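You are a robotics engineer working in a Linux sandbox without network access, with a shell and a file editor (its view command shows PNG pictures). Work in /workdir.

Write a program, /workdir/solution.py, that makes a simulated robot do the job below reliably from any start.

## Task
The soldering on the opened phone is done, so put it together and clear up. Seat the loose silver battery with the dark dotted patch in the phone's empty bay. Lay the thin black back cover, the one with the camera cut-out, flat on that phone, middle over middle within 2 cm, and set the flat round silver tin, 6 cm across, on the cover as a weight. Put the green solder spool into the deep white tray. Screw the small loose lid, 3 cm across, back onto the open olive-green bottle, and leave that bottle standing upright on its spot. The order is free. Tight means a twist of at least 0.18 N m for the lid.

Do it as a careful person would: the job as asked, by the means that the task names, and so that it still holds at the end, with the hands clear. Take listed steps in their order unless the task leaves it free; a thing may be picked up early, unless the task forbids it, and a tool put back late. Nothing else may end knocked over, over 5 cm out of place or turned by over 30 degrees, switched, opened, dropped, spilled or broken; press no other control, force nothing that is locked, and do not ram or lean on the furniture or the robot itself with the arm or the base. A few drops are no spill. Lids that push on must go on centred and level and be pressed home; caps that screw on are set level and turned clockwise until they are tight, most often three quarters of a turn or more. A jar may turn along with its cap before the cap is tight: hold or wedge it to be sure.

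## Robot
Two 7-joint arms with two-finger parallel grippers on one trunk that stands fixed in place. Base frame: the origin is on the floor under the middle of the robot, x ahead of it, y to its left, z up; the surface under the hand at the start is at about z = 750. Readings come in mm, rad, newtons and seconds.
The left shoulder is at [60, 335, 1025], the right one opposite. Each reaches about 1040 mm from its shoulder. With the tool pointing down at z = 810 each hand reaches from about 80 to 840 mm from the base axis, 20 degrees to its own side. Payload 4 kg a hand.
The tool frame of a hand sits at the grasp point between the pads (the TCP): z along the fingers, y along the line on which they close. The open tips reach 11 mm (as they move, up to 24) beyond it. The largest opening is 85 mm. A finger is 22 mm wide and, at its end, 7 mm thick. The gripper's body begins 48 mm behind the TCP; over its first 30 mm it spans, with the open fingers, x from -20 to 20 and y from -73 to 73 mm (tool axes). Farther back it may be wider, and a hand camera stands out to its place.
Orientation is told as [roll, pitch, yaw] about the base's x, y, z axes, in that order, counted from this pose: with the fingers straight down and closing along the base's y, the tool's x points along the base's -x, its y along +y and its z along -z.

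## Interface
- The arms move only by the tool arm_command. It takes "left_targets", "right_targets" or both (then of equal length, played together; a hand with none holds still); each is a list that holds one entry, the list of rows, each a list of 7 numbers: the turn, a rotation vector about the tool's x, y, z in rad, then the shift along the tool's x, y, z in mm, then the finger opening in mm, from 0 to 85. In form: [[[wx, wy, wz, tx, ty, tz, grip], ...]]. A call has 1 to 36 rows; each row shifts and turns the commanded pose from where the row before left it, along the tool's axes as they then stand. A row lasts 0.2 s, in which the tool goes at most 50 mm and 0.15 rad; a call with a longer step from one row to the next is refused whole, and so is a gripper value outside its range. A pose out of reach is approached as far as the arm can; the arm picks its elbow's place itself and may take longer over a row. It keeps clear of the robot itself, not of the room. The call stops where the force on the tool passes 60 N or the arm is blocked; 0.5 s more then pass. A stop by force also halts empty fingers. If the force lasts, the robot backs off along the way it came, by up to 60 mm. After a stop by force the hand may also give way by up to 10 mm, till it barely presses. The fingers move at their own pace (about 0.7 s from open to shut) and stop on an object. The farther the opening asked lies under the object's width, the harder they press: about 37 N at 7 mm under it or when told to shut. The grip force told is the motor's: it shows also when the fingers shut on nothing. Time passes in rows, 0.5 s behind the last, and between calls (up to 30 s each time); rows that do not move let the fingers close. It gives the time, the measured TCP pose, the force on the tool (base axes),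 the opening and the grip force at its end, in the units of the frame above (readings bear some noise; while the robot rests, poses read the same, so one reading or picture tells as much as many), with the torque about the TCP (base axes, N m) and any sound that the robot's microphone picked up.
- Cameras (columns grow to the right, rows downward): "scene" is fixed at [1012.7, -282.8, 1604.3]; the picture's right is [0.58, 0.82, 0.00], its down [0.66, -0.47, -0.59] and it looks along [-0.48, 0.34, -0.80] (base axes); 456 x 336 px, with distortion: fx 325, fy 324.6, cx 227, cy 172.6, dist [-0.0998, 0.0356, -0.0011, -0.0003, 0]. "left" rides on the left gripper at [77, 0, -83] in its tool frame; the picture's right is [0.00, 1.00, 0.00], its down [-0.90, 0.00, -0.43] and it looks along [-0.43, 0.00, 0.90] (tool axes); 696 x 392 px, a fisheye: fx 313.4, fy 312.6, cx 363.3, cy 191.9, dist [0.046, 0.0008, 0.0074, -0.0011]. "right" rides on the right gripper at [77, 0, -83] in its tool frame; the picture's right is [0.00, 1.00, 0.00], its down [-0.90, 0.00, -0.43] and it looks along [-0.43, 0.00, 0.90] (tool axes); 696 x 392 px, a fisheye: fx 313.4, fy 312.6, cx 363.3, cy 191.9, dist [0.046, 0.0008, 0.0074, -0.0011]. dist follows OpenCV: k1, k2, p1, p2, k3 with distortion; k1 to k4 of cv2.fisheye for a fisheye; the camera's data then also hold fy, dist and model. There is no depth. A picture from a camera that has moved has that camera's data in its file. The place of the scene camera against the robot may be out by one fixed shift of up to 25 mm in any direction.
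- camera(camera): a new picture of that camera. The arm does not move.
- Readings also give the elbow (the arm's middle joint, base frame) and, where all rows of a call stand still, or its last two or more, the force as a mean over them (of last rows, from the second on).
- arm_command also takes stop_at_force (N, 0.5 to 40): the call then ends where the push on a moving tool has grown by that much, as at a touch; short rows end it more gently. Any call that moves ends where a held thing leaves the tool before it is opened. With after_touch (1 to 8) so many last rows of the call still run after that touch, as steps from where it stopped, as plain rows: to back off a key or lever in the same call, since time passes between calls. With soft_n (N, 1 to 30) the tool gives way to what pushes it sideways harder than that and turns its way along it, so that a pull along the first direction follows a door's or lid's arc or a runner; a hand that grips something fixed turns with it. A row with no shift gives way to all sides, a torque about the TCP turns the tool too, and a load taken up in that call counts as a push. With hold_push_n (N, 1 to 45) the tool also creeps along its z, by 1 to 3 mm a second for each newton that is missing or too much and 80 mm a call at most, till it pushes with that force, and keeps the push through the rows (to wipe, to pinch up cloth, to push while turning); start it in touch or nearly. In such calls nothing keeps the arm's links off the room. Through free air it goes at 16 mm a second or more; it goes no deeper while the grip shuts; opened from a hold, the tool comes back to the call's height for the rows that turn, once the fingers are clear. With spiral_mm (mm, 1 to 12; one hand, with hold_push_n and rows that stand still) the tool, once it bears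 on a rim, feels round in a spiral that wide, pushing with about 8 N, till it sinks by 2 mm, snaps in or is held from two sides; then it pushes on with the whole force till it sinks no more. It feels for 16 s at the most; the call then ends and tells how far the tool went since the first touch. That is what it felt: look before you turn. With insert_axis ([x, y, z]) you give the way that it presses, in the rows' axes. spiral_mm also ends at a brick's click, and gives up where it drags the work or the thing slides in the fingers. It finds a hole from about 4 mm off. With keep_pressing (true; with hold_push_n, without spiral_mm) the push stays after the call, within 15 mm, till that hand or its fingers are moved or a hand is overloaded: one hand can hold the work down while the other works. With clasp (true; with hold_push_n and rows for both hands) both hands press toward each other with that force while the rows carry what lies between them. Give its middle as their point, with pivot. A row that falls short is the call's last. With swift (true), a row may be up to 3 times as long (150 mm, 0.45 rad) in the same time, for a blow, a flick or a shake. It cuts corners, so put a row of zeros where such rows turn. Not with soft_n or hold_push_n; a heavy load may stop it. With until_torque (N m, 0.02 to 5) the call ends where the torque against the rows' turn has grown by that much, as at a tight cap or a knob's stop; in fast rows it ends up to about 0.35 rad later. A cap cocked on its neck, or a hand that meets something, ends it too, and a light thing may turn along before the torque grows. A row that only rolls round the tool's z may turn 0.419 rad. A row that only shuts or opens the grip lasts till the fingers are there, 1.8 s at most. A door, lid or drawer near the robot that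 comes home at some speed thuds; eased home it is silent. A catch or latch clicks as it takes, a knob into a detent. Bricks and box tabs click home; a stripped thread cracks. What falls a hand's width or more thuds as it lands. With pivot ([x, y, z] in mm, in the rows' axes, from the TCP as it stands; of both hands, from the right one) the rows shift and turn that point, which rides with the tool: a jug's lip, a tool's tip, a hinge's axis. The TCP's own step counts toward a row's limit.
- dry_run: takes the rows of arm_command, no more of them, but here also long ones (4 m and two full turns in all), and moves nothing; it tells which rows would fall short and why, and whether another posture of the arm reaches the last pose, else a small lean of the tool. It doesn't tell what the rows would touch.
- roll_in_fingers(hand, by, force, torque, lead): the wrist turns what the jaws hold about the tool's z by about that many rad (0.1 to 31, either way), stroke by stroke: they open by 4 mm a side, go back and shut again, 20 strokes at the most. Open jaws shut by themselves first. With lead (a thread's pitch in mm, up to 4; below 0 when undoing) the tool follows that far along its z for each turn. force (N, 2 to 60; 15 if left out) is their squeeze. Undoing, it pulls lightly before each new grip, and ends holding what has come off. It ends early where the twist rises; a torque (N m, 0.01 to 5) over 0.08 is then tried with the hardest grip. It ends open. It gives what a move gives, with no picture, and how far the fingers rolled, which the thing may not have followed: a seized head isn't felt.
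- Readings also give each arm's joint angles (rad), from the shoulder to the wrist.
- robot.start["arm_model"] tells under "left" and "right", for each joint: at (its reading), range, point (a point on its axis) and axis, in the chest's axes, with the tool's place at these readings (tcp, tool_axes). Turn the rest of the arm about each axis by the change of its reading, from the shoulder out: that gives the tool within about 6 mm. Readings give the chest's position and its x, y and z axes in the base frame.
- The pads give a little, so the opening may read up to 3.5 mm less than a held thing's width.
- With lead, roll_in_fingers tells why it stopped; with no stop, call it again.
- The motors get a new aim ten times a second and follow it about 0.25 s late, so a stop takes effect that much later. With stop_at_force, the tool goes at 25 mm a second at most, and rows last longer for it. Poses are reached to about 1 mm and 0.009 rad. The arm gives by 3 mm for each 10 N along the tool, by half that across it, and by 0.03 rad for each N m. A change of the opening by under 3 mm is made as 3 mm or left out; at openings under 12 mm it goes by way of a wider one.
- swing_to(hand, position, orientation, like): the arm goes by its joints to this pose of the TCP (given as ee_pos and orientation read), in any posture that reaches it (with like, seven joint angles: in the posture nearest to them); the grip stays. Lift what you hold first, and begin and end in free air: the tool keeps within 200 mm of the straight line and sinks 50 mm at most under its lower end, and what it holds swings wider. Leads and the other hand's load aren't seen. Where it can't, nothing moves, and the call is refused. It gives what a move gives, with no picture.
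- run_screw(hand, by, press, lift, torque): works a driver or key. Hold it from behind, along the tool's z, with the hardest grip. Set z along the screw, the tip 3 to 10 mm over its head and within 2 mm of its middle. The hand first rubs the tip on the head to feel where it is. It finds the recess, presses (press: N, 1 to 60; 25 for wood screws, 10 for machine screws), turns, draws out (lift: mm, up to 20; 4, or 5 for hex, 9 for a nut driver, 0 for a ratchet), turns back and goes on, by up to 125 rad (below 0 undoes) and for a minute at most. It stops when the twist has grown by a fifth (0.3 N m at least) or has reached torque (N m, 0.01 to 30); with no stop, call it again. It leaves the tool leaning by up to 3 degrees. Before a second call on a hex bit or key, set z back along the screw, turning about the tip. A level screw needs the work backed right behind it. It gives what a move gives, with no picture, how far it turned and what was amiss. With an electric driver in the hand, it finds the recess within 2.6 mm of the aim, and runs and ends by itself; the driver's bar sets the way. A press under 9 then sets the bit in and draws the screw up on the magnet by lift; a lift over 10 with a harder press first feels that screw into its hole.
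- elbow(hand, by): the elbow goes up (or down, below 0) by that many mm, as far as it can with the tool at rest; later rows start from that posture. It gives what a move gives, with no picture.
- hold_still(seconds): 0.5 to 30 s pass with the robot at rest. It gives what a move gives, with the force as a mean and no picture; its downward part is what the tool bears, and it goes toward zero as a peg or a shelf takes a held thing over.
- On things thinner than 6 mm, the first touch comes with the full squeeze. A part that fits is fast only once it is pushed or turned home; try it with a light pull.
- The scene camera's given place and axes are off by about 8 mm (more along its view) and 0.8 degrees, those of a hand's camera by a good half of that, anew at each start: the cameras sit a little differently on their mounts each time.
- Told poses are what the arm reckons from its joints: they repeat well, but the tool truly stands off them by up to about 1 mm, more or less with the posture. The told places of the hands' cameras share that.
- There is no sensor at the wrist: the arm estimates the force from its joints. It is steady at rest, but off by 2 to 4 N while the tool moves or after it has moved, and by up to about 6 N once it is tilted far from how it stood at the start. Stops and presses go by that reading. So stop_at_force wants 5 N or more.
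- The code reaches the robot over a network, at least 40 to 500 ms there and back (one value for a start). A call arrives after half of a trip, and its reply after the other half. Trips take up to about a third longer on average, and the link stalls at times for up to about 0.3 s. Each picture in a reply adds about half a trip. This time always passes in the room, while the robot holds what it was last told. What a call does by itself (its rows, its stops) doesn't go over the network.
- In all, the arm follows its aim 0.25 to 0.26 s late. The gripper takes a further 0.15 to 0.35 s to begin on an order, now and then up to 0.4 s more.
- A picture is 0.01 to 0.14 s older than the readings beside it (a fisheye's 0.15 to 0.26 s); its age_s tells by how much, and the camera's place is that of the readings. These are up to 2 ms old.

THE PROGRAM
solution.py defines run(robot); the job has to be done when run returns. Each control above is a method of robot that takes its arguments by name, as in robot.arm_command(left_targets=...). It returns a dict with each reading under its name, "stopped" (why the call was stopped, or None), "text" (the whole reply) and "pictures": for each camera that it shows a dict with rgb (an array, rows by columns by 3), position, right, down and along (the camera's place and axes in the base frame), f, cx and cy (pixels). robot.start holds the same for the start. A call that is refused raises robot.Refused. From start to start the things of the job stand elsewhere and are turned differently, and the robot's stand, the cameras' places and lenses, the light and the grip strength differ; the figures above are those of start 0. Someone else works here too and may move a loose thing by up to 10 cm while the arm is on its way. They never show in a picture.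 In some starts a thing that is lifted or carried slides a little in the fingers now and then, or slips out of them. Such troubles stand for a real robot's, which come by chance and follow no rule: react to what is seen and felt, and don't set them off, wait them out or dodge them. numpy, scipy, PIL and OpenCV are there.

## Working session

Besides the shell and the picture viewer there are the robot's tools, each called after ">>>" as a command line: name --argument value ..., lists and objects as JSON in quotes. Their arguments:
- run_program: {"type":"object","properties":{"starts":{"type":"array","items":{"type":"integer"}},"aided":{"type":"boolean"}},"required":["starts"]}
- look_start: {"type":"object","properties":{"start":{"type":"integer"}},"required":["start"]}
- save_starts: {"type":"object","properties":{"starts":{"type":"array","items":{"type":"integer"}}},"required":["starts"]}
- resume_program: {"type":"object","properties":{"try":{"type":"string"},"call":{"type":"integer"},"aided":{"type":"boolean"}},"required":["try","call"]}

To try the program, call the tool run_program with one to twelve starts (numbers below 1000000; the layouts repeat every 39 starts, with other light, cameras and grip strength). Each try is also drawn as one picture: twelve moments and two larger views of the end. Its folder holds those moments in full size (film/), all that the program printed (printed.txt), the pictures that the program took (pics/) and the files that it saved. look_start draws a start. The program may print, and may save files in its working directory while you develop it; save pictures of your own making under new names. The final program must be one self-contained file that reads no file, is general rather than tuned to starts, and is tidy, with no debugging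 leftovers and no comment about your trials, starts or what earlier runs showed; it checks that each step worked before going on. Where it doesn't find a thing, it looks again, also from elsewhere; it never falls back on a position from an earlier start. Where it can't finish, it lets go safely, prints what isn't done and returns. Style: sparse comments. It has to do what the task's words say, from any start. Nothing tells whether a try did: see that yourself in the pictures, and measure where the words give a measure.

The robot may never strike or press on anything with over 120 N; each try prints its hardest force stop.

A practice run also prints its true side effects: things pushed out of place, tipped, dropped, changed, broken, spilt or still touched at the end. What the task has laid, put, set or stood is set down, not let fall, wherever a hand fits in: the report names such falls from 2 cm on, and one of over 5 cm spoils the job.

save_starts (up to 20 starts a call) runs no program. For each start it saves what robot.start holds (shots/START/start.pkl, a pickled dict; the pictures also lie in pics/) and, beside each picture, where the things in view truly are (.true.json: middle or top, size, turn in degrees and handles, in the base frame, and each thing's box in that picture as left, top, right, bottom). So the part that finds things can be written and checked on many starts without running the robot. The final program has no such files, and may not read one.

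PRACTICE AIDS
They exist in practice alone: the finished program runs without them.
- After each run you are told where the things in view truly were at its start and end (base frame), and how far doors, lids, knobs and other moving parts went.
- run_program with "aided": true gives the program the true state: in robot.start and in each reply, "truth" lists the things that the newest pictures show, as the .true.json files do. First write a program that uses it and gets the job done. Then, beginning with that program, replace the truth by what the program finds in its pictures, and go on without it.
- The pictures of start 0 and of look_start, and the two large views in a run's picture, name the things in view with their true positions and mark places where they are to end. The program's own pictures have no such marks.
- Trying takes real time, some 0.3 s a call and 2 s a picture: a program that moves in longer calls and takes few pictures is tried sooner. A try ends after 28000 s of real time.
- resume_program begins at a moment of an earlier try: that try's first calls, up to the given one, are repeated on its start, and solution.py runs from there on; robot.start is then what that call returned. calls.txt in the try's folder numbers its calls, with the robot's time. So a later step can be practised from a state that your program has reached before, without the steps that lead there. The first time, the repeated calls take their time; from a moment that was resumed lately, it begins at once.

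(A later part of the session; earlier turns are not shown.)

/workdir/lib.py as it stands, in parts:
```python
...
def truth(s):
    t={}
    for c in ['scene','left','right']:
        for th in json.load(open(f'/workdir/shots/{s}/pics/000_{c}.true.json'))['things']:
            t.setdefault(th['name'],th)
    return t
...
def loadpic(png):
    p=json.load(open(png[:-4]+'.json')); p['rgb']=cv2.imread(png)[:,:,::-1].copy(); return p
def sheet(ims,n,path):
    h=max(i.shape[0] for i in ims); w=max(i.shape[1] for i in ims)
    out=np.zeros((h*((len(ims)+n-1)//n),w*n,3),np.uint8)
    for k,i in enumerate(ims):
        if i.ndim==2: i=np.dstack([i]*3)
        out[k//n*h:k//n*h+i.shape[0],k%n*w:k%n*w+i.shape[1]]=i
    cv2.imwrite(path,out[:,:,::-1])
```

```bash
cd /workdir && cat tab.txt | cut -c1-260 && cat shots/0/pics/*scene*.true.json | head -150 && tail -15 runs/007_start21/calls.txt | cut -c1-200
```

```text
Counter({'phone battery': 39, 'phone battery bay': 39, 'back cover': 39, 'opened phone': 39, 'alcohol pad tin': 39, 'solder spool': 39, 'white tray': 39, 'flux bottle': 39, 'lamp head': 38, 'gooseneck lamp': 33, 'secondary mouse button': 26, 'primary mouse but
== phone battery
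0 [564.0, 221.0, 754.0] [89.0, 65.0, 4.0] -90.0 0 [752.0, 756.0]
1 [539.0, 216.0, 754.0] [89.0, 65.0, 4.0] -82.0 0 [752.0, 756.0]
2 [547.0, 253.0, 754.0] [89.0, 65.0, 4.0] 176.0 0 [752.0, 756.0]
3 [600.0, 230.0, 754.0] [89.0, 65.0, 4.0] -90.0 0 [752.0, 756.0]
4 [600.0, 280.0, 754.0] [89.0, 65.0, 4.0] -90.0 0 [752.0, 756.0]
5 [548.0, 194.0, 754.0] [89.0, 65.0, 4.0] 0.0 0 [752.0, 756.0]
6 [599.0, 254.0, 754.0] [89.0, 65.0, 4.0] -175.0 0 [752.0, 756.0]
7 [559.0, 267.0, 754.0] [89.0, 65.0, 4.0] 144.0 0 [752.0, 756.0]
8 [600.0, 230.0, 754.0] [89.0, 65.0, 4.0] -90.0 0 [752.0, 756.0]
9 [600.0, 180.0, 754.0] [89.0, 65.0, 4.0] -90.0 0 [752.0, 756.0]
10 [550.0, 280.0, 754.0] [89.0, 65.0, 4.0] -90.0 0 [752.0, 756.0]
11 [608.0, 219.0, 754.0] [89.0, 65.0, 4.0] -16.0 0 [752.0, 756.0]
12 [600.0, 230.0, 754.0] [89.0, 65.0, 4.0] -90.0 0 [752.0, 756.0]
13 [550.0, 230.0, 754.0] [89.0, 65.0, 4.0] -90.0 0 [752.0, 756.0]
14 [600.0, 230.0, 754.0] [89.0, 65.0, 4.0] -90.0 0 [752.0, 756.0]
15 [600.0, 230.0, 754.0] [89.0, 65.0, 4.0] -90.0 0 [752.0, 756.0]
16 [613.0, 217.0, 754.0] [89.0, 65.0, 4.0] -116.0 0 [752.0, 756.0]
17 [600.0, 230.0, 754.0] [89.0, 65.0, 4.0] -90.0 0 [752.0, 756.0]
18 [600.0, 230.0, 754.0] [89.0, 65.0, 4.0] -90.0 0 [752.0, 756.0]
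19 [600.0, 230.0, 754.0] [89.0, 65.0, 4.0] -90.0 0 [752.0, 756.0]
20 [600.0, 230.0, 754.0] [89.0, 65.0, 4.0] -90.0 0 [752.0, 756.0]
21 [660.0, 226.0, 754.0] [89.0, 65.0, 4.0] -86.0 0 [752.0, 756.0]
22 [575.0, 205.0, 754.0] [89.0, 65.0, 4.0] 90.0 0 [752.0, 756.0]
23 [565.0, 251.0, 754.0] [89.0, 65.0, 4.0] -6.0 0 [752.0, 756.0]
24 [662.0, 212.0, 754.0] [89.0, 65.0, 4.0] -122.0 0 [752.0, 756.0]
25 [650.0, 230.0, 754.0] [89.0, 65.0, 4.0] -90.0 0 [752.0, 756.0]
26 [600.0, 280.0, 754.0] [89.0, 65.0, 4.0] -90.0 0 [752.0, 756.0]
27 [633.0, 170.0, 754.0] [89.0, 65.0, 4.0] -14.0 0 [752.0, 756.0]
28 [600.0, 218.0, 754.0] [89.0, 65.0, 4.0] 93.0 0 [752.0, 756.0]
29 [550.0, 180.0, 754.0] [89.0, 65.0, 4.0] -90.0 0 [752.0, 756.0]
30 [624.0, 252.0, 754.0] [89.0, 65.0, 4.0] 88.0 0 [752.0, 756.0]
31 [572.0, 162.0, 754.0] [89.0, 65.0, 4.0] 99.0 0 [752.0, 756.0]
32 [600.0, 230.0, 754.0] [89.0, 65.0, 4.0] -90.0 0 [752.0, 756.0]
33 [600.0, 180.0, 754.0] [89.0, 65.0, 4.0] -90.0 0 [752.0, 756.0]
34 [545.0, 208.0, 754.0] [89.0, 65.0, 4.0] 106.0 0 [752.0, 756.0]
35 [600.0, 280.0, 754.0] [89.0, 65.0, 4.0] -90.0 0 [752.0, 756.0]
36 [616.0, 221.0, 754.0] [89.0, 65.0, 4.0] -71.0 0 [752.0, 756.0]
37 [571.0, 260.0, 754.0] [89.0, 65.0, 4.0] 16.0 0 [752.0, 756.0]
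38 [549.0, 214.0, 754.0] [89.0, 65.0, 4.0] 109.0 0 [752.0, 756.0]
== phone battery bay
0 [374.0, -55.0, 755.0] [90.0, 67.0] -90.0 None None
1 [374.0, -55.0, 755.0] [90.0, 67.0] -90.0 None None
2 [374.0, -5.0, 755.0] [90.0, 67.0] -90.0 None None
3 [424.0, -55.0, 755.0] [90.0, 67.0] -90.0 None None
4 [424.0, -5.0, 755.0] [90.0, 67.0] -90.0 None None
5 [374.0, -55.0, 755.0] [90.0, 67.0] -90.0 None None
6 [392.0, 48.0, 756.0] [90.0, 67.0] 85.0 None None
7 [424.0, -5.0, 755.0] [90.0, 67.0] -90.0 None None
8 [424.0, -55.0, 755.0] [90.0, 67.0] -90.0 None None
9 [424.0, -105.0, 755.0] [90.0, 67.0] -90.0 None None
10 [374.0, -5.0, 755.0] [90.0, 67.0] -90.0 None None
11 [424.0, -55.0, 755.0] [90.0, 67.0] -90.0 None None
12 [424.0, -55.0, 755.0] [90.0, 67.0] -90.0 None None
13 [374.0, -55.0, 755.0] [90.0, 67.0] -90.0 None None
14 [424.0, -55.0, 755.0] [90.0, 67.0] -90.0 None None
15 [424.0, -55.0, 755.0] [90.0, 67.0] -90.0 None None
16 [424.0, -55.0, 755.0] [90.0, 67.0] -90.0 None None
17 [424.0, -55.0, 755.0] [90.0, 67.0] -90.0 None None
18 [424.0, -55.0, 755.0] [90.0, 67.0] -90.0 None None
19 [424.0, -55.0, 755.0] [90.0, 67.0] -90.0 None None
20 [424.0, -55.0, 755.0] [90.0, 67.0] -90.0 None None
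21 [474.0, -55.0, 755.0] [90.0, 67.0] -90.0 None None
22 [374.0, -55.0, 755.0] [90.0, 67.0] -90.0 None None
23 [374.0, -5.0, 755.0] [90.0, 67.0] -90.0 None None
24 [474.0, -55.0, 755.0] [90.0, 67.0] -90.0 None None
25 [474.0, -55.0, 755.0] [90.0, 67.0] -90.0 None None
26 [424.0, -5.0, 755.0] [90.0, 67.0] -90.0 None None
27 [474.0, -105.0, 755.0] [90.0, 67.0] -90.0 None None
28 [424.0, -55.0, 755.0] [90.0, 67.0] -90.0 None None
29 [374.0, -105.0, 755.0] [90.0, 67.0] -90.0 None None
30 [424.0, -5.0, 755.0] [90.0, 67.0] -90.0 None None
31 [374.0, -105.0, 755.0] [90.0, 67.0] -90.0 None None
32 [424.0, -55.0, 755.0] [90.0, 67.0] -90.0 None None
33 [424.0, -105.0, 755.0] [90.0, 67.0] -90.0 None None
34 [424.0, -55.0, 755.0] [90.0, 67.0] -90.0 None None
35 [424.0, -5.0, 755.0] [90.0, 67.0] -90.0 None None
36 [424.0, -55.0, 755.0] [90.0, 67.0] -90.0 None None
37 [424.0, -5.0, 755.0] [90.0, 67.0] -90.0 None None
38 [424.0, -55.0, 755.0] [90.0, 67.0] -90.0 None None
== back cover
0 [500.0, 53.0, 765.0] [161.0, 74.0, 4.0] -85.0 0 [763.0, 767.0]
1 [500.0, 53.0, 765.0] [161.0, 74.0, 4.0] -85.0 0 [763.0, 767.0]
2 [500.0, 103.0, 765.0] [161.0, 74.0, 4.0] -85.0 0 [763.0, 767.0]
3 [550.0, 53.0, 765.0] [161.0, 74.0, 4.0] -85.0 0 [763.0, 767.0]
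4 [550.0, 103.0, 765.0] [161.0, 74.0, 4.0] -85.0 0 [763.0, 767.0]
5 [500.0, 53.0, 765.0] [161.0, 74.0, 4.0] -85.0 0 [763.0, 767.0]
6 [550.0, 103.0, 765.0] [161.0, 74.0, 4.0] -85.0 0 [763.0, 767.0]
7 [550.0, 103.0, 765.0] [161.0, 74.0, 4.0] -85.0 0 [763.0, 767.0]
8 [550.0, 53.0, 765.0] [161.0, 74.0, 4.0] -85.0 0 [763.0, 767.0]
9 [550.0, 3.0, 765.0] [161.0, 74.0, 4.0] -85.0 0 [763.0, 767.0]
10 [500.0, 104.0, 765.0] [161.0, 74.0, 4.0] -85.0 0 [763.0, 767.0]
11 [550.0, 53.0, 765.0] [161.0, 74.0, 4.0] -85.0 0 [763.0, 767.0]
12 [550.0, 53.0, 765.0] [161.0, 74.0, 4.0] -85.0 0 [763.0, 767.0]
13 [500.0, 54.0, 765.0] [161.0, 74.0, 4.0] -85.0 0 [763.0, 767.0]
14 [550.0, 53.0, 765.0] [161.0, 74.0, 4.0] -85.0 0 [763.0, 767.0]
15 [550.0, 53.0, 765.0] [161.0, 74.0, 4.0] -85.0 0 [763.0, 767.0]
16 [550.0, 54.0, 765.0] [161.0, 74.0, 4.0] -85.0 0 [763.0, 767.0]
17 [550.0, 53.0, 765.0] [161.0, 74.0, 4.0] -85.0 0 [763.0, 767.0]
18 [550.0, 53.0, 765.0] [161.0, 74.0, 4.0] -85.0 0 [763.0, 767.0]
19 [550.0, 54.0, 765.0] [161.0, 74.0, 4.0] -85.0 0 [763.0, 767.0]
20 [550.0, 54.0, 765.0] [161.0, 74.0, 4.0] -85.0 0 [763.0, 767.0]
21 [600.0, 53.0, 765.0] [161.0, 74.0, 4.0] -85.0 0 [763.0, 767.0]
22 [500.0, 53.0, 765.0] [161.0, 74.0, 4.0] -85.0 0 [763.0, 767.0]
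23 [500.0, 103.0, 765.0] [161.0, 74.0, 4.0] -85.0 0 [763.0, 767.0]
24 [600.0, 53.0, 765.0] [161.0, 74.0, 4.0] -85.0 0 [763.0, 767.0]
25 [600.0, 53.0, 765.0] [161.0, 74.0, 4.0] -85.0 0 [763.0, 767.0]
26 [550.0, 103.0, 765.0] [161.0, 74.0, 4.0] -85.0 0 [763.0, 767.0]
27 [600.0, 4.0, 765.0] [161.0, 74.0, 4.0] -85.0 0 [763.0, 767.0]
28 [550.0, 53.0, 765.0] [161.0, 74.0, 4.0] -85.0 0 [763.0, 767.0]
29 [500.0, 3.0, 765.0] [161.0, 74.0, 4.0] -85.0 0 [763.0, 767.0]
30 [550.0, 103.0, 765.0] [161.0, 74.0, 4.0] -85.0 0 [763.0, 767.0]
31 [500.0, 4.0, 765.0] [161.0, 74.0, 4.0] -85.0 0 [763.0, 767.0]
32 [550.0, 53.0, 765.0] [161.0, 74.0, 4.0] -85.0 0 [763.0, 767.0]
33 [550.0, 4.0, 765.0] [161.0, 74.0, 4.0] -85.0 0 [763.0, 767.0]
34 [550.0, 53.0, 765.0] [161.0, 74.0, 4.0] -85.0 0 [763.0, 767.0]
35 [550.0, 103.0, 765.0] [161.0, 74.0, 4.0] -85.0 0 [763.0, 767.0]
36 [550.0, 54.0, 765.0] [161.0, 74.0, 4.0] -85.0 0 [763.0, 767.0]
37 [550.0, 103.0, 765.0] [161.0, 74.0, 4.0] -85.0 0 [763.0, 767.0]
38 [550.0, 54.0, 765.0] [161.0, 74.0, 4.0] -85.0 0 [763.0, 767.0]
== opened phone
0 [374.0, -37.0, 756.0] [161.0, 74.0, 7.0] -90.0 0 [752.0, 760.0]
1 [374.0, -37.0, 756.0] [161.0, 74.0, 7.0] -90.0 0 [752.0, 760.0]
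2 [374.0, 13.0, 756.0] [161.0, 74.0, 7.0] -90.0 0 [752.0, 760.0]
3 [424.0, -37.0, 756.0] [161.0, 74.0, 7.0] -90.0 0 [752.0, 760.0]
4 [424.0, 13.0, 756.0] [161.0, 74.0, 7.0] -90.0 0 [752.0, 760.0]
5 [374.0, -37.0, 756.0] [161.0, 74.0, 7.0] -90.0 0 [752.0, 760.0]
6 [390.0, 30.0, 757.0] [161.0, 74.0, 7.0] 85.0 1 [752.0, 762.0]
7 [424.0, 13.0, 756.0] [161.0, 74.0, 7.0] -90.0 0 [752.0, 760.0]
8 [424.0, -37.0, 756.0] [161.0, 74.0, 7.0] -90.0 0 [752.0, 760.0]
9 [424.0, -87.0, 756.0] [161.0, 74.0, 7.0] -90.0 0 [752.0, 760.0]
10 [374.0, 14.0, 756.0] [161.0, 74.0, 7.0] -90.0 0 [752.0, 760.0]
11 [424.0, -37.0, 756.0] [161.0, 74.0, 7.0] -90.0 0 [752.0, 760.0]
12 [424.0, -37.0, 756.0] [161.0, 74.0, 7.0] -90.0 0 [752.0, 760.0]
13 [374.0, -36.0, 756.0] [161.0, 74.0, 7.0] -90.0 0 [752.0, 760.0]
14 [424.0, -37.0, 756.0] [161.0, 74.0, 7.0] -90.0 0 [752.0, 760.0]
15 [424.0, -37.0, 756.0] [161.0, 74.0, 7.0] -90.0 0 [752.0, 760.0]
16 [424.0, -36.0, 756.0] [161.0, 74.0, 7.0] -90.0 0 [752.0, 760.0]
17 [424.0, -37.0, 756.0] [161.0, 74.0, 7.0] -90.0 0 [752.0, 760.0]
18 [424.0, -37.0, 756.0] [161.0, 74.0, 7.0] -90.0 0 [752.0, 760.0]
19 [424.0, -36.0, 756.0] [161.0, 74.0, 7.0] -90.0 0 [752.0, 760.0]
20 [424.0, -36.0, 756.0] [161.0, 74.0, 7.0] -90.0 0 [752.0, 760.0]
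21 [474.0, -37.0, 756.0] [161.0, 74.0, 7.0] -90.0 0 [752.0, 760.0]
22 [374.0, -37.0, 756.0] [161.0, 74.0, 7.0] -90.0 0 [752.0, 760.0]
23 [374.0, 13.0, 756.0] [161.0, 74.0, 7.0] -90.0 0 [752.0, 760.0]
24 [474.0, -37.0, 756.0] [161.0, 74.0, 7.0] -90.0 0 [752.0, 760.0]
25 [474.0, -37.0, 756.0] [161.0, 74.0, 7.0] -90.0 0 [752.0, 760.0]
26 [424.0, 13.0, 756.0] [161.0, 74.0, 7.0] -90.0 0 [752.0, 760.0]
27 [474.0, -86.0, 756.0] [161.0, 74.0, 7.0] -90.0 0 [752.0, 760.0]
28 [424.0, -37.0, 756.0] [161.0, 74.0, 7.0] -90.0 0 [752.0, 760.0]
29 [374.0, -87.0, 756.0] [161.0, 74.0, 7.0] -90.0 0 [752.0, 760.0]
30 [424.0, 13.0, 756.0] [161.0, 74.0, 7.0] -90.0 0 [752.0, 760.0]
31 [374.0, -86.0, 756.0] [161.0, 74.0, 7.0] -90.0 0 [752.0, 760.0]
32 [424.0, -37.0, 756.0] [161.0, 74.0, 7.0] -90.0 0 [752.0, 760.0]
33 [424.0, -86.0, 756.0] [161.0, 74.0, 7.0] -90.0 0 [752.0, 760.0]
34 [424.0, -37.0, 756.0] [161.0, 74.0, 7.0] -90.0 0 [752.0, 760.0]
35 [424.0, 13.0, 756.0] [161.0, 74.0, 7.0] -90.0 0 [752.0, 760.0]
36 [424.0, -36.0, 756.0] [161.0, 74.0, 7.0] -90.0 0 [752.0, 760.0]
37 [424.0, 13.0, 756.0] [161.0, 74.0, 7.0] -90.0 0 [752.0, 760.0]
38 [424.0, -36.0, 756.0] [161.0, 74.0, 7.0] -90.0 0 [752.0, 760.0]
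== alcohol pad tin
0 [870.0, 209.0, 757.0] [60.0, 60.0, 15.0] -20.0 0 [750.0, 765.0]
1 [649.0, 206.0, 757.0] [60.0, 60.0, 15.0] 101.0 0 [750.0, 765.0]
2 [687.0, 53.0, 757.0] [60.0, 60.0, 15.0] 158.0 0 [750.0, 765.0]
3 [807.0, 124.0, 757.0] [60.0, 60.0, 15.0] -71.0 0 [750.0, 765.0]
4 [930.0, 275.0, 757.0] [60.0, 60.0, 15.0] 63.0 0 [750.0, 765.0]
5 [832.0, 115.0, 757.0] [60.0, 60.0, 15.0] 82.0 0 [750.0, 765.0]
6 [893.0, 342.0, 757.0] [60.0, 60.0, 15.0] 2.0 0 [750.0, 765.0]
7 [820.0, 100.0, 757.0] [60.0, 60.0, 15.0] 86.0 0 [750.0, 765.0]
8 [808.0, 74.0, 757.0] [60.0, 60.0, 15.0] -130.0 0 [750.0, 765.0]
9 [840.0, -54.0, 757.0] [60.0, 60.0, 15.0] 91.0 0 [750.0, 765.0]
10 [881.0, 291.0, 757.0] [60.0, 60.0, 15.0] -120.0 0 [750.0, 765.0]
11 [702.0, 272.0, 757.0] [60.0, 60.0, 15.0] -91.0 0 [750.0, 765.0]
12 [874.0, 85.0, 757.0] [60.0, 60.0, 15.0] -158.0 0 [750.0, 765.0]
13 [775.0, 119.0, 757.0] [60.0, 60.0, 15.0] 70.0 0 [750.0, 765.0]
14 [934.0, 207.0, 757.0] [60.0, 60.0, 15.0] 83.0 0 [750.0, 765.0]
15 [718.0, 256.0, 757.0] [60.0, 60.0, 15.0] 72.0 0 [750.0, 765.0]
16 [788.0, -17.0, 757.0] [60.0, 60.0, 15.0] -129.0 0 [750.0, 765.0]
17 [832.0, 8.0, 757.0] [60.0, 60.0, 15.0] 75.0 0 [750.0, 765.0]
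18 [925.0, 255.0, 757.0] [60.0, 60.0, 15.0] 141.0 0 [750.0, 765.0]
19 [809.0, 68.0, 757.0] [60.0, 60.0, 15.0] -109.0 0 [750.0, 765.0]
20 [738.0, 239.0, 757.0] [60.0, 60.0, 15.0] 174.0 0 [750.0, 765.0]
21 [893.0, -59.0, 757.0] [60.0, 60.0, 15.0] -160.0 0 [750.0, 765.0]
22 [880.0, 188.0, 757.0] [60.0, 60.0, 15.0] -43.0 0 [750.0, 765.0]
23 [848.0, 361.0, 757.0] [60.0, 60.0, 15.0] 69.0 0 [750.0, 765.0]
24 [870.0, -9.0, 757.0] [60.0, 60.0, 15.0] 0.0 0 [750.0, 765.0]
25 [960.0, 291.0, 757.0] [60.0, 60.0, 15.0] -167.0 0 [750.0, 765.0]
26 [708.0, 339.0, 757.0] [60.0, 60.0, 15.0] 60.0 0 [750.0, 765.0]
27 [934.0, 200.0, 757.0] [60.0, 60.0, 15.0] 109.0 0 [750.0, 765.0]
28 [699.0, 284.0, 757.0] [60.0, 60.0, 15.0] 9.0 0 [750.0, 765.0]
29 [710.0, -72.0, 757.0] [60.0, 60.0, 15.0] -99.0 0 [750.0, 765.0]
30 [870.0, 278.0, 757.0] [60.0, 60.0, 15.0] -102.0 0 [750.0, 765.0]
31 [824.0, 31.0, 757.0] [60.0, 60.0, 15.0] 138.0 0 [750.0, 765.0]
32 [892.0, 199.0, 757.0] [60.0, 60.0, 15.0] -66.0 0 [750.0, 765.0]
33 [732.0, 127.0, 757.0] [60.0, 60.0, 15.0] 10.0 0 [750.0, 765.0]
34 [838.0, 85.0, 757.0] [60.0, 60.0, 15.0] 60.0 0 [750.0, 765.0]
35 [865.0, 346.0, 757.0] [60.0, 60.0, 15.0] -95.0 0 [750.0, 765.0]
36 [747.0, 10.0, 757.0] [60.0, 60.0, 15.0] -118.0 0 [750.0, 765.0]
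37 [782.0, 40.0, 757.0] [60.0, 60.0, 15.0] 87.0 0 [750.0, 765.0]
38 [737.0, 338.0, 757.0] [60.0, 60.0, 15.0] 96.0 0 [750.0, 765.0]
== solder spool
0 [480.0, 192.0, 765.0] [50.0, 50.0, 26.0] -114.0 0 [752.0, 778.0]
1 [431.0, 209.0, 765.0] [50.0, 50.0, 26.0] 4.0 0 [752.0, 778.0]
2 [447.0, 255.0, 765.0] [50.0, 50.0, 26.0] 75.0 0 [752.0, 778.0]
3 [489.0, 213.0, 765.0] [50.0, 50.0, 26.0] -89.0 0 [752.0, 778.0]
4 [390.0, 275.0, 765.0] [50.0, 50.0, 26.0] 128.0 0 [752.0, 778.0]
5 [439.0, 211.0, 765.0] [50.0, 50.0, 26.0] 180.0 0 [752.0, 778.0]
6 [489.0, 284.0, 765.0] [50.0, 50.0, 26.0] -93.0 0 [752.0, 778.0]
7 [384.0, 277.0, 765.0] [50.0, 50.0, 26.0] -14.0 0 [752.0, 778.0]
8 [506.0, 193.0, 765.0] [50.0, 50.0, 26.0] -106.0 0 [752.0, 778.0]
9 [515.0, 178.0, 765.0] [50.0, 50.0, 26.0] -117.0 0 [752.0, 778.0]
10 [432.0, 290.0, 765.0] [50.0, 50.0, 26.0] 78.0 0 [752.0, 778.0]
11 [448.0, 244.0, 765.0] [50.0, 50.0, 26.0] -86.0 0 [752.0, 778.0]
12 [505.0, 198.0, 765.0] [50.0, 50.0, 26.0] 24.0 0 [752.0, 778.0]
13 [335.0, 196.0, 765.0] [50.0, 50.0, 26.0] 2.0 0 [752.0, 778.0]
14 [522.0, 218.0, 765.0] [50.0, 50.0, 26.0] 7.0 0 [752.0, 778.0]
15 [504.0, 195.0, 765.0] [50.0, 50.0, 26.0] 88.0 0 [752.0, 778.0]
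16 [510.0, 191.0, 765.0] [50.0, 50.0, 26.0] 145.0 0 [752.0, 778.0]
17 [514.0, 210.0, 765.0] [50.0, 50.0, 26.0] 172.0 0 [752.0, 778.0]
18 [518.0, 218.0, 765.0] [50.0, 50.0, 26.0] -46.0 0 [752.0, 778.0]
19 [393.0, 237.0, 765.0] [50.0, 50.0, 26.0] 93.0 0 [752.0, 778.0]
20 [389.0, 239.0, 765.0] [50.0, 50.0, 26.0] 166.0 0 [752.0, 778.0]
21 [582.0, 247.0, 765.0] [50.0, 50.0, 26.0] -2.0 0 [752.0, 778.0]
22 [444.0, 202.0, 765.0] [50.0, 50.0, 26.0] 155.0 0 [752.0, 778.0]
23 [336.0, 277.0, 765.0] [50.0, 50.0, 26.0] 17.0 0 [752.0, 778.0]
24 [552.0, 222.0, 765.0] [50.0, 50.0, 26.0] 107.0 0 [752.0, 778.0]
25 [537.0, 208.0, 765.0] [50.0, 50.0, 26.0] 150.0 0 [752.0, 778.0]
26 [393.0, 268.0, 765.0] [50.0, 50.0, 26.0] 105.0 0 [752.0, 778.0]
27 [522.0, 155.0, 765.0] [50.0, 50.0, 26.0] 85.0 0 [752.0, 778.0]
28 [496.0, 245.0, 765.0] [50.0, 50.0, 26.0] -85.0 0 [752.0, 778.0]
29 [463.0, 143.0, 765.0] [50.0, 50.0, 26.0] 2.0 0 [752.0, 778.0]
30 [489.0, 289.0, 765.0] [50.0, 50.0, 26.0] -120.0 0 [752.0, 778.0]
31 [435.0, 179.0, 765.0] [50.0, 50.0, 26.0] 146.0 0 [752.0, 778.0]
32 [526.0, 205.0, 765.0] [50.0, 50.0, 26.0] -89.0 0 [752.0, 778.0]
33 [482.0, 151.0, 765.0] [50.0, 50.0, 26.0] -23.0 0 [752.0, 778.0]
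< truncated lines 237-432 >
...0 0 [752.0, 758.0]
13 [420.0, -177.0, 755.0] [118.0, 5.0, 6.0] -130.0 0 [752.0, 758.0]
15 [470.0, -178.0, 755.0] [118.0, 5.0, 6.0] -130.0 0 [752.0, 758.0]
19 [470.0, -177.0, 755.0] [118.0, 5.0, 6.0] -130.0 0 [752.0, 758.0]
25 [520.0, -178.0, 755.0] [118.0, 5.0, 6.0] -130.0 0 [752.0, 758.0]
27 [520.0, -227.0, 755.0] [118.0, 5.0, 6.0] -130.0 0 [752.0, 758.0]
28 [470.0, -178.0, 755.0] [118.0, 5.0, 6.0] -130.0 0 [752.0, 758.0]
30 [470.0, -128.0, 755.0] [118.0, 5.0, 6.0] -130.0 0 [752.0, 758.0]
32 [470.0, -178.0, 755.0] [118.0, 5.0, 6.0] -130.0 0 [752.0, 758.0]
33 [470.0, -227.0, 755.0] [118.0, 5.0, 6.0] -130.0 0 [752.0, 758.0]
34 [470.0, -178.0, 755.0] [118.0, 5.0, 6.0] -130.0 0 [752.0, 758.0]
35 [470.0, -128.0, 755.0] [118.0, 5.0, 6.0] -130.0 0 [752.0, 758.0]
== tweezers leg
0 [428.0, -175.0, 755.0] None None None None
9 [478.0, -225.0, 755.0] None None None None
10 [428.0, -125.0, 755.0] None None None None
11 [478.0, -175.0, 755.0] None None None None
13 [428.0, -175.0, 755.0] None None None None
15 [478.0, -175.0, 755.0] None None None None
19 [478.0, -175.0, 755.0] None None None None
25 [528.0, -175.0, 755.0] None None None None
27 [528.0, -225.0, 755.0] None None None None
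28 [478.0, -175.0, 755.0] None None None None
29 [428.0, -225.0, 755.0] None None None None
32 [478.0, -175.0, 755.0] None None None None
35 [478.0, -125.0, 755.0] None None None None
== precision screwdriver
0 [409.0, -183.0, 762.0] [8.0, 8.0, 114.0] 15.0 91 [755.0, 768.0]
4 [459.0, -133.0, 762.0] [8.0, 8.0, 114.0] 15.0 91 [755.0, 768.0]
9 [459.0, -233.0, 762.0] [8.0, 8.0, 114.0] 15.0 91 [755.0, 768.0]
10 [409.0, -133.0, 762.0] [8.0, 8.0, 114.0] 15.0 91 [755.0, 768.0]
11 [459.0, -183.0, 762.0] [8.0, 8.0, 114.0] 15.0 91 [755.0, 768.0]
13 [409.0, -183.0, 762.0] [8.0, 8.0, 114.0] 15.0 91 [755.0, 768.0]
15 [459.0, -183.0, 762.0] [8.0, 8.0, 114.0] 15.0 91 [755.0, 768.0]
18 [459.0, -183.0, 762.0] [8.0, 8.0, 114.0] 15.0 91 [755.0, 768.0]
19 [459.0, -183.0, 762.0] [8.0, 8.0, 114.0] 15.0 91 [755.0, 768.0]
20 [459.0, -183.0, 762.0] [8.0, 8.0, 114.0] 15.0 91 [755.0, 768.0]
21 [509.0, -183.0, 762.0] [8.0, 8.0, 114.0] 15.0 91 [755.0, 768.0]
24 [509.0, -183.0, 762.0] [8.0, 8.0, 114.0] 15.0 91 [755.0, 768.0]
25 [509.0, -183.0, 762.0] [8.0, 8.0, 114.0] 15.0 91 [755.0, 768.0]
27 [509.0, -233.0, 762.0] [8.0, 8.0, 114.0] 15.0 91 [755.0, 768.0]
28 [459.0, -183.0, 762.0] [8.0, 8.0, 114.0] 15.0 91 [755.0, 768.0]
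29 [409.0, -233.0, 762.0] [8.0, 8.0, 114.0] 15.0 91 [755.0, 768.0]
30 [459.0, -133.0, 762.0] [8.0, 8.0, 114.0] 15.0 91 [755.0, 768.0]
32 [459.0, -183.0, 762.0] [8.0, 8.0, 114.0] 15.0 91 [755.0, 768.0]
33 [459.0, -233.0, 762.0] [8.0, 8.0, 114.0] 15.0 91 [755.0, 768.0]
34 [459.0, -183.0, 762.0] [8.0, 8.0, 114.0] 15.0 91 [755.0, 768.0]
35 [459.0, -133.0, 762.0] [8.0, 8.0, 114.0] 15.0 91 [755.0, 768.0]
37 [459.0, -133.0, 762.0] [8.0, 8.0, 114.0] 15.0 91 [755.0, 768.0]
38 [459.0, -183.0, 762.0] [8.0, 8.0, 114.0] 15.0 91 [755.0, 768.0]
== white glue tube
1 [553.0, -168.0, 763.0] [26.0, 39.0, 139.0] -150.0 86 [743.0, 783.0]
22 [553.0, -168.0, 763.0] [26.0, 39.0, 139.0] -150.0 86 [743.0, 783.0]
26 [603.0, -118.0, 763.0] [26.0, 39.0, 139.0] -150.0 86 [743.0, 783.0]
== cap of the black glue tube
1 [586.0, -109.0, 770.0] [14.0, 12.0, 27.0] 26.0 85 [761.0, 779.0]
26 [636.0, -59.0, 770.0] [14.0, 12.0, 27.0] 26.0 85 [761.0, 779.0]
== black glue tube
1 [587.0, -169.0, 765.0] [26.0, 39.0, 139.0] 26.0 85 [743.0, 787.0]
== fan rotor
1 [493.0, -258.0, 782.0] None None None None
2 [493.0, -208.0, 782.0] None None None None
9 [543.0, -308.0, 782.0] None None None None
10 [494.0, -207.0, 782.0] None None None None
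11 [543.0, -258.0, 782.0] None None None None
17 [543.0, -258.0, 782.0] None None None None
18 [543.0, -258.0, 782.0] None None None None
22 [493.0, -258.0, 782.0] None None None None
26 [543.0, -208.0, 782.0] None None None None
29 [493.0, -308.0, 782.0] None None None None
32 [543.0, -258.0, 782.0] None None None None
37 [543.0, -208.0, 782.0] None None None None
== cap of the white glue tube
1 [552.0, -228.0, 767.0] [14.0, 12.0, 27.0] -150.0 86 [759.0, 776.0]
22 [552.0, -228.0, 767.0] [14.0, 12.0, 27.0] -150.0 86 [759.0, 776.0]
29 [552.0, -278.0, 767.0] [14.0, 12.0, 27.0] -150.0 86 [759.0, 776.0]
37 [602.0, -178.0, 767.0] [14.0, 12.0, 27.0] -150.0 86 [759.0, 776.0]
== mouse wheel
2 [404.0, 376.0, 777.0] None None None None
5 [404.0, 326.0, 777.0] None None None None
6 [454.0, 376.0, 777.0] None None None None
14 [454.0, 326.0, 777.0] None None None None
16 [453.0, 326.0, 777.0] None None None None
17 [454.0, 326.0, 777.0] None None None None
18 [454.0, 326.0, 777.0] None None None None
20 [453.0, 326.0, 777.0] None None None None
23 [404.0, 376.0, 777.0] None None None None
25 [504.0, 326.0, 777.0] None None None None
31 [403.0, 276.0, 777.0] None None None None
36 [453.0, 326.0, 777.0] None None None None
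== secondary mouse button
2 [405.0, 359.0, 771.0] None None None None
3 [455.0, 309.0, 771.0] None None None None
4 [455.0, 359.0, 771.0] None None None None
5 [405.0, 309.0, 771.0] None None None None
6 [455.0, 359.0, 771.0] None None None None
7 [455.0, 359.0, 771.0] None None None None
8 [455.0, 309.0, 771.0] None None None None
12 [455.0, 309.0, 771.0] None None None None
14 [455.0, 309.0, 771.0] None None None None
15 [455.0, 309.0, 771.0] None None None None
16 [455.0, 309.0, 771.0] None None None None
17 [455.0, 309.0, 771.0] None None None None
18 [455.0, 309.0, 771.0] None None None None
19 [455.0, 309.0, 771.0] None None None None
20 [455.0, 309.0, 771.0] None None None None
21 [505.0, 309.0, 771.0] None None None None
23 [405.0, 359.0, 771.0] None None None None
24 [505.0, 309.0, 771.0] None None None None
25 [505.0, 309.0, 771.0] None None None None
27 [505.0, 259.0, 771.0] None None None None
30 [455.0, 359.0, 771.0] None None None None
31 [405.0, 259.0, 771.0] None None None None
33 [455.0, 259.0, 771.0] None None None None
34 [455.0, 309.0, 771.0] None None None None
36 [455.0, 309.0, 771.0] None None None None
38 [455.0, 309.0, 771.0] None None None None
== primary mouse button
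2 [406.0, 393.0, 771.0] None None None None
3 [456.0, 343.0, 771.0] None None None None
4 [456.0, 393.0, 771.0] None None None None
5 [406.0, 343.0, 771.0] None None None None
6 [456.0, 393.0, 771.0] None None None None
7 [456.0, 393.0, 771.0] None None None None
8 [456.0, 343.0, 771.0] None None None None
12 [456.0, 343.0, 771.0] None None None None
14 [456.0, 343.0, 771.0] None None None None
15 [456.0, 343.0, 771.0] None None None None
16 [456.0, 343.0, 771.0] None None None None
17 [456.0, 343.0, 771.0] None None None None
19 [456.0, 343.0, 771.0] None None None None
20 [456.0, 343.0, 771.0] None None None None
21 [506.0, 343.0, 771.0] None None None None
23 [406.0, 393.0, 771.0] None None None None
24 [506.0, 343.0, 771.0] None None None None
25 [506.0, 343.0, 771.0] None None None None
27 [506.0, 293.0, 771.0] None None None None
30 [456.0, 393.0, 771.0] None None None None
31 [406.0, 293.0, 771.0] None None None None
33 [456.0, 293.0, 771.0] None None None None
34 [456.0, 343.0, 771.0] None None None None
36 [456.0, 343.0, 771.0] None None None None
38 [456.0, 343.0, 771.0] None None None None
== mouse pad
2 [456.0, 315.0, 751.0] [227.0, 305.0, 2.0] -90.0 0 [750.0, 752.0]
4 [506.0, 315.0, 751.0] [227.0, 305.0, 2.0] -90.0 0 [750.0, 752.0]
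6 [506.0, 315.0, 751.0] [227.0, 305.0, 2.0] -90.0 0 [750.0, 752.0]
7 [506.0, 315.0, 751.0] [227.0, 305.0, 2.0] -90.0 0 [750.0, 752.0]
8 [506.0, 265.0, 751.0] [227.0, 305.0, 2.0] -90.0 0 [750.0, 752.0]
12 [506.0, 265.0, 751.0] [227.0, 305.0, 2.0] -90.0 0 [750.0, 752.0]
14 [506.0, 265.0, 751.0] [227.0, 305.0, 2.0] -90.0 0 [750.0, 752.0]
16 [505.0, 265.0, 751.0] [227.0, 305.0, 2.0] -90.0 0 [750.0, 752.0]
20 [505.0, 265.0, 751.0] [227.0, 305.0, 2.0] -90.0 0 [750.0, 752.0]
21 [556.0, 265.0, 751.0] [227.0, 305.0, 2.0] -90.0 0 [750.0, 752.0]
23 [456.0, 315.0, 751.0] [227.0, 305.0, 2.0] -90.0 0 [750.0, 752.0]
24 [556.0, 265.0, 751.0] [227.0, 305.0, 2.0] -90.0 0 [750.0, 752.0]
30 [506.0, 315.0, 751.0] [227.0, 305.0, 2.0] -90.0 0 [750.0, 752.0]
31 [455.0, 215.0, 751.0] [227.0, 305.0, 2.0] -90.0 0 [750.0, 752.0]
33 [505.0, 215.0, 751.0] [227.0, 305.0, 2.0] -90.0 0 [750.0, 752.0]
36 [505.0, 265.0, 751.0] [227.0, 305.0, 2.0] -90.0 0 [750.0, 752.0]
38 [505.0, 265.0, 751.0] [227.0, 305.0, 2.0] -90.0 0 [750.0, 752.0]
== lamp switch
2 [484.0, -281.0, 800.0] None None None None
17 [534.0, -331.0, 800.0] None None None None
18 [534.0, -331.0, 800.0] None None None None
22 [484.0, -331.0, 800.0] None None None None
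29 [484.0, -381.0, 800.0] None None None None
37 [534.0, -281.0, 800.0] None None None None
== computer mouse
4 [426.0, 376.0, 771.0] [62.0, 108.0, 38.0] -91.0 0 [752.0, 790.0]
6 [426.0, 376.0, 771.0] [62.0, 108.0, 38.0] -91.0 0 [752.0, 790.0]
7 [426.0, 376.0, 771.0] [62.0, 108.0, 38.0] -91.0 0 [752.0, 790.0]
8 [426.0, 326.0, 771.0] [62.0, 108.0, 38.0] -91.0 0 [752.0, 790.0]
12 [426.0, 326.0, 771.0] [62.0, 108.0, 38.0] -91.0 0 [752.0, 790.0]
14 [426.0, 326.0, 771.0] [62.0, 108.0, 38.0] -91.0 0 [752.0, 790.0]
15 [426.0, 326.0, 771.0] [62.0, 108.0, 38.0] -91.0 0 [752.0, 790.0]
16 [425.0, 327.0, 771.0] [62.0, 108.0, 38.0] -91.0 0 [752.0, 790.0]
20 [425.0, 327.0, 771.0] [62.0, 108.0, 38.0] -91.0 0 [752.0, 790.0]
21 [476.0, 326.0, 771.0] [62.0, 108.0, 38.0] -91.0 0 [752.0, 790.0]
23 [376.0, 376.0, 771.0] [62.0, 108.0, 38.0] -91.0 0 [752.0, 790.0]
24 [476.0, 326.0, 771.0] [62.0, 108.0, 38.0] -91.0 0 [752.0, 790.0]
27 [475.0, 277.0, 771.0] [62.0, 108.0, 38.0] -91.0 0 [752.0, 790.0]
30 [426.0, 376.0, 771.0] [62.0, 108.0, 38.0] -91.0 0 [752.0, 790.0]
31 [375.0, 277.0, 771.0] [62.0, 108.0, 38.0] -91.0 0 [752.0, 790.0]
33 [425.0, 277.0, 771.0] [62.0, 108.0, 38.0] -91.0 0 [752.0, 790.0]
34 [426.0, 326.0, 771.0] [62.0, 108.0, 38.0] -91.0 0 [752.0, 790.0]
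36 [425.0, 327.0, 771.0] [62.0, 108.0, 38.0] -91.0 0 [752.0, 790.0]
38 [425.0, 327.0, 771.0] [62.0, 108.0, 38.0] -91.0 0 [752.0, 790.0]
== job sheet
4 [514.0, 390.0, 752.0] None None None None
6 [514.0, 390.0, 752.0] None None None None
12 [514.0, 340.0, 752.0] None None None None
14 [514.0, 340.0, 752.0] None None None None
16 [514.0, 340.0, 752.0] None None None None
21 [564.0, 340.0, 752.0] None None None None
23 [464.0, 390.0, 752.0] None None None None
24 [564.0, 340.0, 752.0] None None None None
30 [514.0, 390.0, 752.0] None None None None
31 [464.0, 290.0, 752.0] None None None None
36 [514.0, 340.0, 752.0] None None None None
38 [514.0, 340.0, 752.0] None None None None
== lid
4 [410.0, 150.0, 758.0] [32.0, 32.0, 11.0] -90.0 0 [752.0, 763.0]
7 [410.0, 150.0, 758.0] [32.0, 32.0, 11.0] -90.0 0 [752.0, 763.0]
8 [410.0, 100.0, 758.0] [32.0, 32.0, 11.0] -90.0 0 [752.0, 763.0]
12 [410.0, 100.0, 758.0] [32.0, 32.0, 11.0] -90.0 0 [752.0, 763.0]
14 [410.0, 100.0, 758.0] [32.0, 32.0, 11.0] -90.0 0 [752.0, 763.0]
16 [410.0, 100.0, 758.0] [32.0, 32.0, 11.0] -90.0 0 [752.0, 763.0]
35 [410.0, 150.0, 758.0] [32.0, 32.0, 11.0] -90.0 0 [752.0, 763.0]
== connector bracket
6 [433.0, 254.0, 753.0] [12.0, 4.0, 2.0] -140.0 0 [752.0, 754.0]
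31 [383.0, 154.0, 753.0] [12.0, 4.0, 2.0] -140.0 0 [752.0, 754.0]
== sim card holder
7 [498.0, 115.0, 755.0] [35.0, 16.0, 2.0] -85.0 0 [754.0, 756.0]
== small cooling fan
10 [502.0, -207.0, 770.0] [56.0, 72.0, 35.0] -91.0 0 [752.0, 788.0]
11 [551.0, -257.0, 770.0] [56.0, 72.0, 35.0] -91.0 0 [752.0, 788.0]
17 [551.0, -257.0, 770.0] [56.0, 72.0, 35.0] -91.0 0 [752.0, 788.0]
18 [551.0, -257.0, 770.0] [56.0, 72.0, 35.0] -91.0 0 [752.0, 788.0]
22 [501.0, -257.0, 770.0] [56.0, 72.0, 35.0] -91.0 0 [752.0, 788.0]
29 [501.0, -307.0, 770.0] [56.0, 72.0, 35.0] -91.0 0 [752.0, 788.0]
32 [551.0, -257.0, 770.0] [56.0, 72.0, 35.0] -91.0 0 [752.0, 788.0]
37 [551.0, -207.0, 770.0] [56.0, 72.0, 35.0] -91.0 0 [752.0, 788.0]
== screwdriver swivel cap
19 [472.0, -244.0, 760.0] None None None None
29 [421.0, -294.0, 760.0] None None None None
37 [471.0, -194.0, 760.0] None None None None
{"time_s": 0.0, "things": [{"name": "phone battery", "centre": [564.0, 221.0, 754.0], "size": [89.0, 65.0, 4.0], "yaw": -90.0, "tilt": 0, "foot_top_z": [752.0, 756.0], "box": [259, 148, 292, 173]}, {"name": "phone battery bay", "top": [374.0, -55.0, 755.0], "size": [90.0, 67.0], "yaw": -90.0}, {"name": "back cover", "centre": [500.0, 53.0, 765.0], "size": [161.0, 74.0, 4.0], "yaw": -85.0, "tilt": 0, "foot_top_z": [763.0, 767.0], "box": [196, 151, 247, 190]}, {"name": "opened phone", "centre": [374.0, -37.0, 756.0], "size": [161.0, 74.0, 7.0], "yaw": -90.0, "tilt": 0, "foot_top_z": [752.0, 760.0], "box": [152, 142, 204, 178]}, {"name": "alcohol pad tin", "centre": [870.0, 209.0, 757.0], "size": [60.0, 60.0, 15.0], "yaw": -20.0, "tilt": 0, "foot_top_z": [750.0, 765.0], "box": [330, 220, 353, 241]}, {"name": "solder spool", "centre": [480.0, 192.0, 765.0], "size": [50.0, 50.0, 26.0], "yaw": -114.0, "tilt": 0, "foot_top_z":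 [752.0, 778.0], "box": [245, 138, 261, 155]}, {"name": "white tray", "top": [679.0, -183.0, 753.0], "size": [200.0, 112.0], "yaw": -90.0}, {"name": "flux bottle", "centre": [701.0, -1.0, 791.0], "size": [52.0, 52.0, 83.0], "yaw": -90.0, "tilt": 0, "foot_top_z": [750.0, 833.0], "box": [238, 209, 257, 235]}, {"name": "lamp head", "centre": [421.0, -280.0, 1115.0], "moves": "turns", "axis": [1.0, 0.0, 0.0], "pivot": [433.0, -306.0, 1118.0], "now": -0.0, "shut_open": [0.0, 50.0], "box": [57, 113, 83, 134]}, {"name": "crumpled tissue", "centre": [504.0, -122.0, 763.0], "corners": [[536.0, -118.0, 767.0], [521.0, -89.0, 765.0], [464.0, -130.0, 759.0], [497.0, -161.0, 760.0]], "top_z": 776.0, "box": [161, 188, 189, 207]}, {"name": "opening pick", "centre": [451.0, -104.0, 753.0], "size": [25.0, 30.0, 1.0], "yaw": -123.0, "tilt": 0, "foot_top_z": [752.0, 753.0], "box": [168, 182, 177, 189]}, {"name": "gooseneck lamp", "centre": [461.0, -331.0, 947.0], "size": [68.0, 74.0, 362.0], "yaw": -90.0, "tilt": 0, "foot_top_z": [766.0, 1129.0], "box": [46, 128, 117, 235]}, {"name": "silicone repair mat", "centre": [457.0, -77.0, 753.0], "size": [454.0, 298.0, 6.0], "yaw": -90.0, "tilt": 0, "foot_top_z": [750.0, 756.0], "box": [96, 125, 266, 260]}, {"name": "tweezers", "centre": [420.0, -178.0, 755.0], "size": [118.0, 5.0, 6.0], "yaw": -130.0, "tilt": 0, "foot_top_z": [752.0, 758.0], "box": [129, 188, 159, 191]}, {"name": "tweezers leg", "centre": [428.0, -175.0, 755.0], "moves": "turns", "axis": [0.0, 0.01, -1.0], "pivot": [454.0, -140.0, 756.0], "now": -0.0, "shut_open": [0.0, 4.0], "box": [131, 191, 165, 192]}, {"name": "precision screwdriver", "centre": [409.0, -183.0, 762.0], "size": [8.0, 8.0, 114.0], "yaw": 15.0, "tilt": 91, "foot_top_z": [755.0, 768.0], "box": [128, 176, 157, 200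]}]}82 126.0 s arm_command
83 127.3 s arm_command
84 128.9 s arm_command
85 129.1 s camera
86 130.3 s arm_command
87 132.8 s arm_command
88 132.9 s camera
89 133.8 s arm_command
90 135.7 s arm_command
91 136.5 s arm_command
92 138.5 s arm_command
93 140.1 s arm_command
94 140.2 s camera
95 145.4 s arm_command
96 145.5 s camera
```

```bash
cd /workdir && ls runs/007_start21/pics | head -70 | tr '\n' ' '; python3 -c "
from lib import *
for s in range(39):
    t=truth(s); o=np.array(t['back cover']['centre'][:2])-[500,53]
    print(s,np.round(o).astype(int),'bottle',t['flux bottle']['centre'][:2],'tin',t['alcohol pad tin']['centre'][:2],'tray',t['white tray']['top'][:2],t['white tray']['yaw'])
"
```

```text
000_left.json 000_left.png 000_right.json 000_right.png 000_scene.json 000_scene.png 004_right.json 004_right.png 005_scene.json 005_scene.png 007_left.json 007_left.png 010_left.json 010_left.png 012_left.json 012_left.png 014_left.json 014_left.png 017_left.json 017_left.png 020_left.json 020_left.png 029_left.json 029_left.png 035_left.json 035_left.png 037_left.json 037_left.png 044_left.json 044_left.png 048_left.json 048_left.png 053_left.json 053_left.png 057_left.json 057_left.png 064_left.json 064_left.png 068_left.json 068_left.png 073_left.json 073_left.png 075_left.json 075_left.png 080_left.json 080_left.png 083_left.json 083_left.png 089_left.json 089_left.png 093_left.json 093_left.png 097_left.json 097_left.png 104_left.json 104_left.png 108_left.json 108_left.png 115_left.json 115_left.png 117_left.json 117_left.png 0 [0 0] bottle [701.0, -1.0] tin [870.0, 209.0] tray [679.0, -183.0] -90.0
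1 [0 0] bottle [843.0, 47.0] tin [649.0, 206.0] tray [679.0, -183.0] -90.0
2 [ 0 50] bottle [690.0, 227.0] tin [687.0, 53.0] tray [778.0, -167.0] -88.0
3 [50  0] bottle [876.0, 247.0] tin [807.0, 124.0] tray [771.0, -150.0] -105.0
4 [50 50] bottle [796.0, 153.0] tin [930.0, 275.0] tray [796.0, -39.0] 90.0
5 [0 0] bottle [664.0, 198.0] tin [832.0, 115.0] tray [728.0, -199.0] 80.0
6 [50 50] bottle [875.0, 223.0] tin [893.0, 342.0] tray [785.0, -75.0] 67.0
7 [50 50] bottle [890.0, 176.0] tin [820.0, 100.0] tray [729.0, -133.0] -90.0
8 [50  0] bottle [746.0, 178.0] tin [808.0, 74.0] tray [807.0, -208.0] -80.0
9 [ 50 -50] bottle [881.0, -132.0] tin [840.0, -54.0] tray [729.0, -233.0] -90.0
10 [ 0 51] bottle [821.0, 37.0] tin [881.0, 291.0] tray [721.0, -146.0] -98.0
11 [50  0] bottle [917.0, 42.0] tin [702.0, 272.0] tray [769.0, -133.0] 73.0
12 [50  0] bottle [713.0, 142.0] tin [874.0, 85.0] tray [787.0, -112.0] 73.0
13 [0 1] bottle [815.0, -63.0] tin [775.0, 119.0] tray [679.0, -183.0] -90.0
14 [50  0] bottle [939.0, 33.0] tin [934.0, 207.0] tray [729.0, -183.0] -90.0
15 [50  0] bottle [712.0, 151.0] tin [718.0, 256.0] tray [814.0, -115.0] 102.0
16 [50  1] bottle [923.0, -51.0] tin [788.0, -17.0] tray [729.0, -183.0] -90.0
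17 [50  0] bottle [744.0, 72.0] tin [832.0, 8.0] tray [784.0, -178.0] -108.0
18 [50  0] bottle [855.0, -108.0] tin [925.0, 255.0] tray [729.0, -183.0] -90.0
19 [50  1] bottle [709.0, 115.0] tin [809.0, 68.0] tray [771.0, -142.0] 103.0
20 [50  1] bottle [767.0, 108.0] tin [738.0, 239.0] tray [729.0, -183.0] -90.0
21 [100   0] bottle [959.0, 107.0] tin [893.0, -59.0] tray [779.0, -183.0] -90.0
22 [0 0] bottle [660.0, 70.0] tin [880.0, 188.0] tray [760.0, -114.0] -86.0
23 [ 0 50] bottle [854.0, 138.0] tin [848.0, 361.0] tray [738.0, -87.0] -64.0
24 [100   0] bottle [807.0, 98.0] tin [870.0, -9.0] tray [815.0, -202.0] -83.0
25 [100   0] bottle [762.0, 195.0] tin [960.0, 291.0] tray [807.0, -164.0] 80.0
26 [50 50] bottle [745.0, 26.0] tin [708.0, 339.0] tray [729.0, -133.0] -90.0
27 [100 -49] bottle [831.0, -38.0] tin [934.0, 200.0] tray [834.0, -180.0] 177.0
28 [50  0] bottle [768.0, 27.0] tin [699.0, 284.0] tray [729.0, -183.0] -90.0
29 [  0 -50] bottle [800.0, -27.0] tin [710.0, -72.0] tray [696.0, -236.0] 85.0
30 [50 50] bottle [733.0, 266.0] tin [870.0, 278.0] tray [763.0, -54.0] -86.0
31 [  0 -49] bottle [688.0, 178.0] tin [824.0, 31.0] tray [738.0, -219.0] -98.0
32 [50  0] bottle [776.0, 27.0] tin [892.0, 199.0] tray [729.0, -183.0] -90.0
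33 [ 50 -49] bottle [716.0, 44.0] tin [732.0, 127.0] tray [745.0, -193.0] -92.0
34 [50  0] bottle [709.0, 116.0] tin [838.0, 85.0] tray [791.0, -126.0] 67.0
35 [50 50] bottle [712.0, 191.0] tin [865.0, 346.0] tray [788.0, -65.0] 70.0
36 [50  1] bottle [932.0, 42.0] tin [747.0, 10.0] tray [729.0, -183.0] -90.0
37 [50 50] bottle [913.0, 22.0] tin [782.0, 40.0] tray [729.0, -133.0] -90.0
38 [50  1] bottle [729.0, 163.0] tin [737.0, 338.0] tray [789.0, -58.0] -176.0
```

View /workdir/start0/pics/000_scene.png

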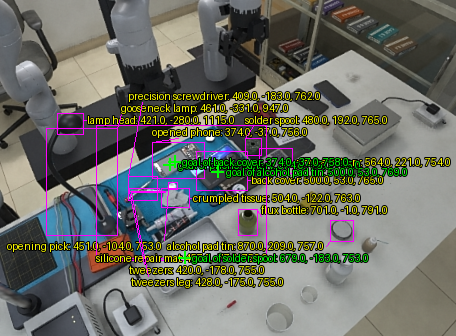

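```bash
cd /workdir && python3 -c "
from lib import *
ims=[loadpic('runs/007_start21/pics/%03d_left.png'%i)['rgb'] for i in (93,97,104,108,115,117)]
sheet(ims,2,'v/a.png')"
```

```text
(no output)
```

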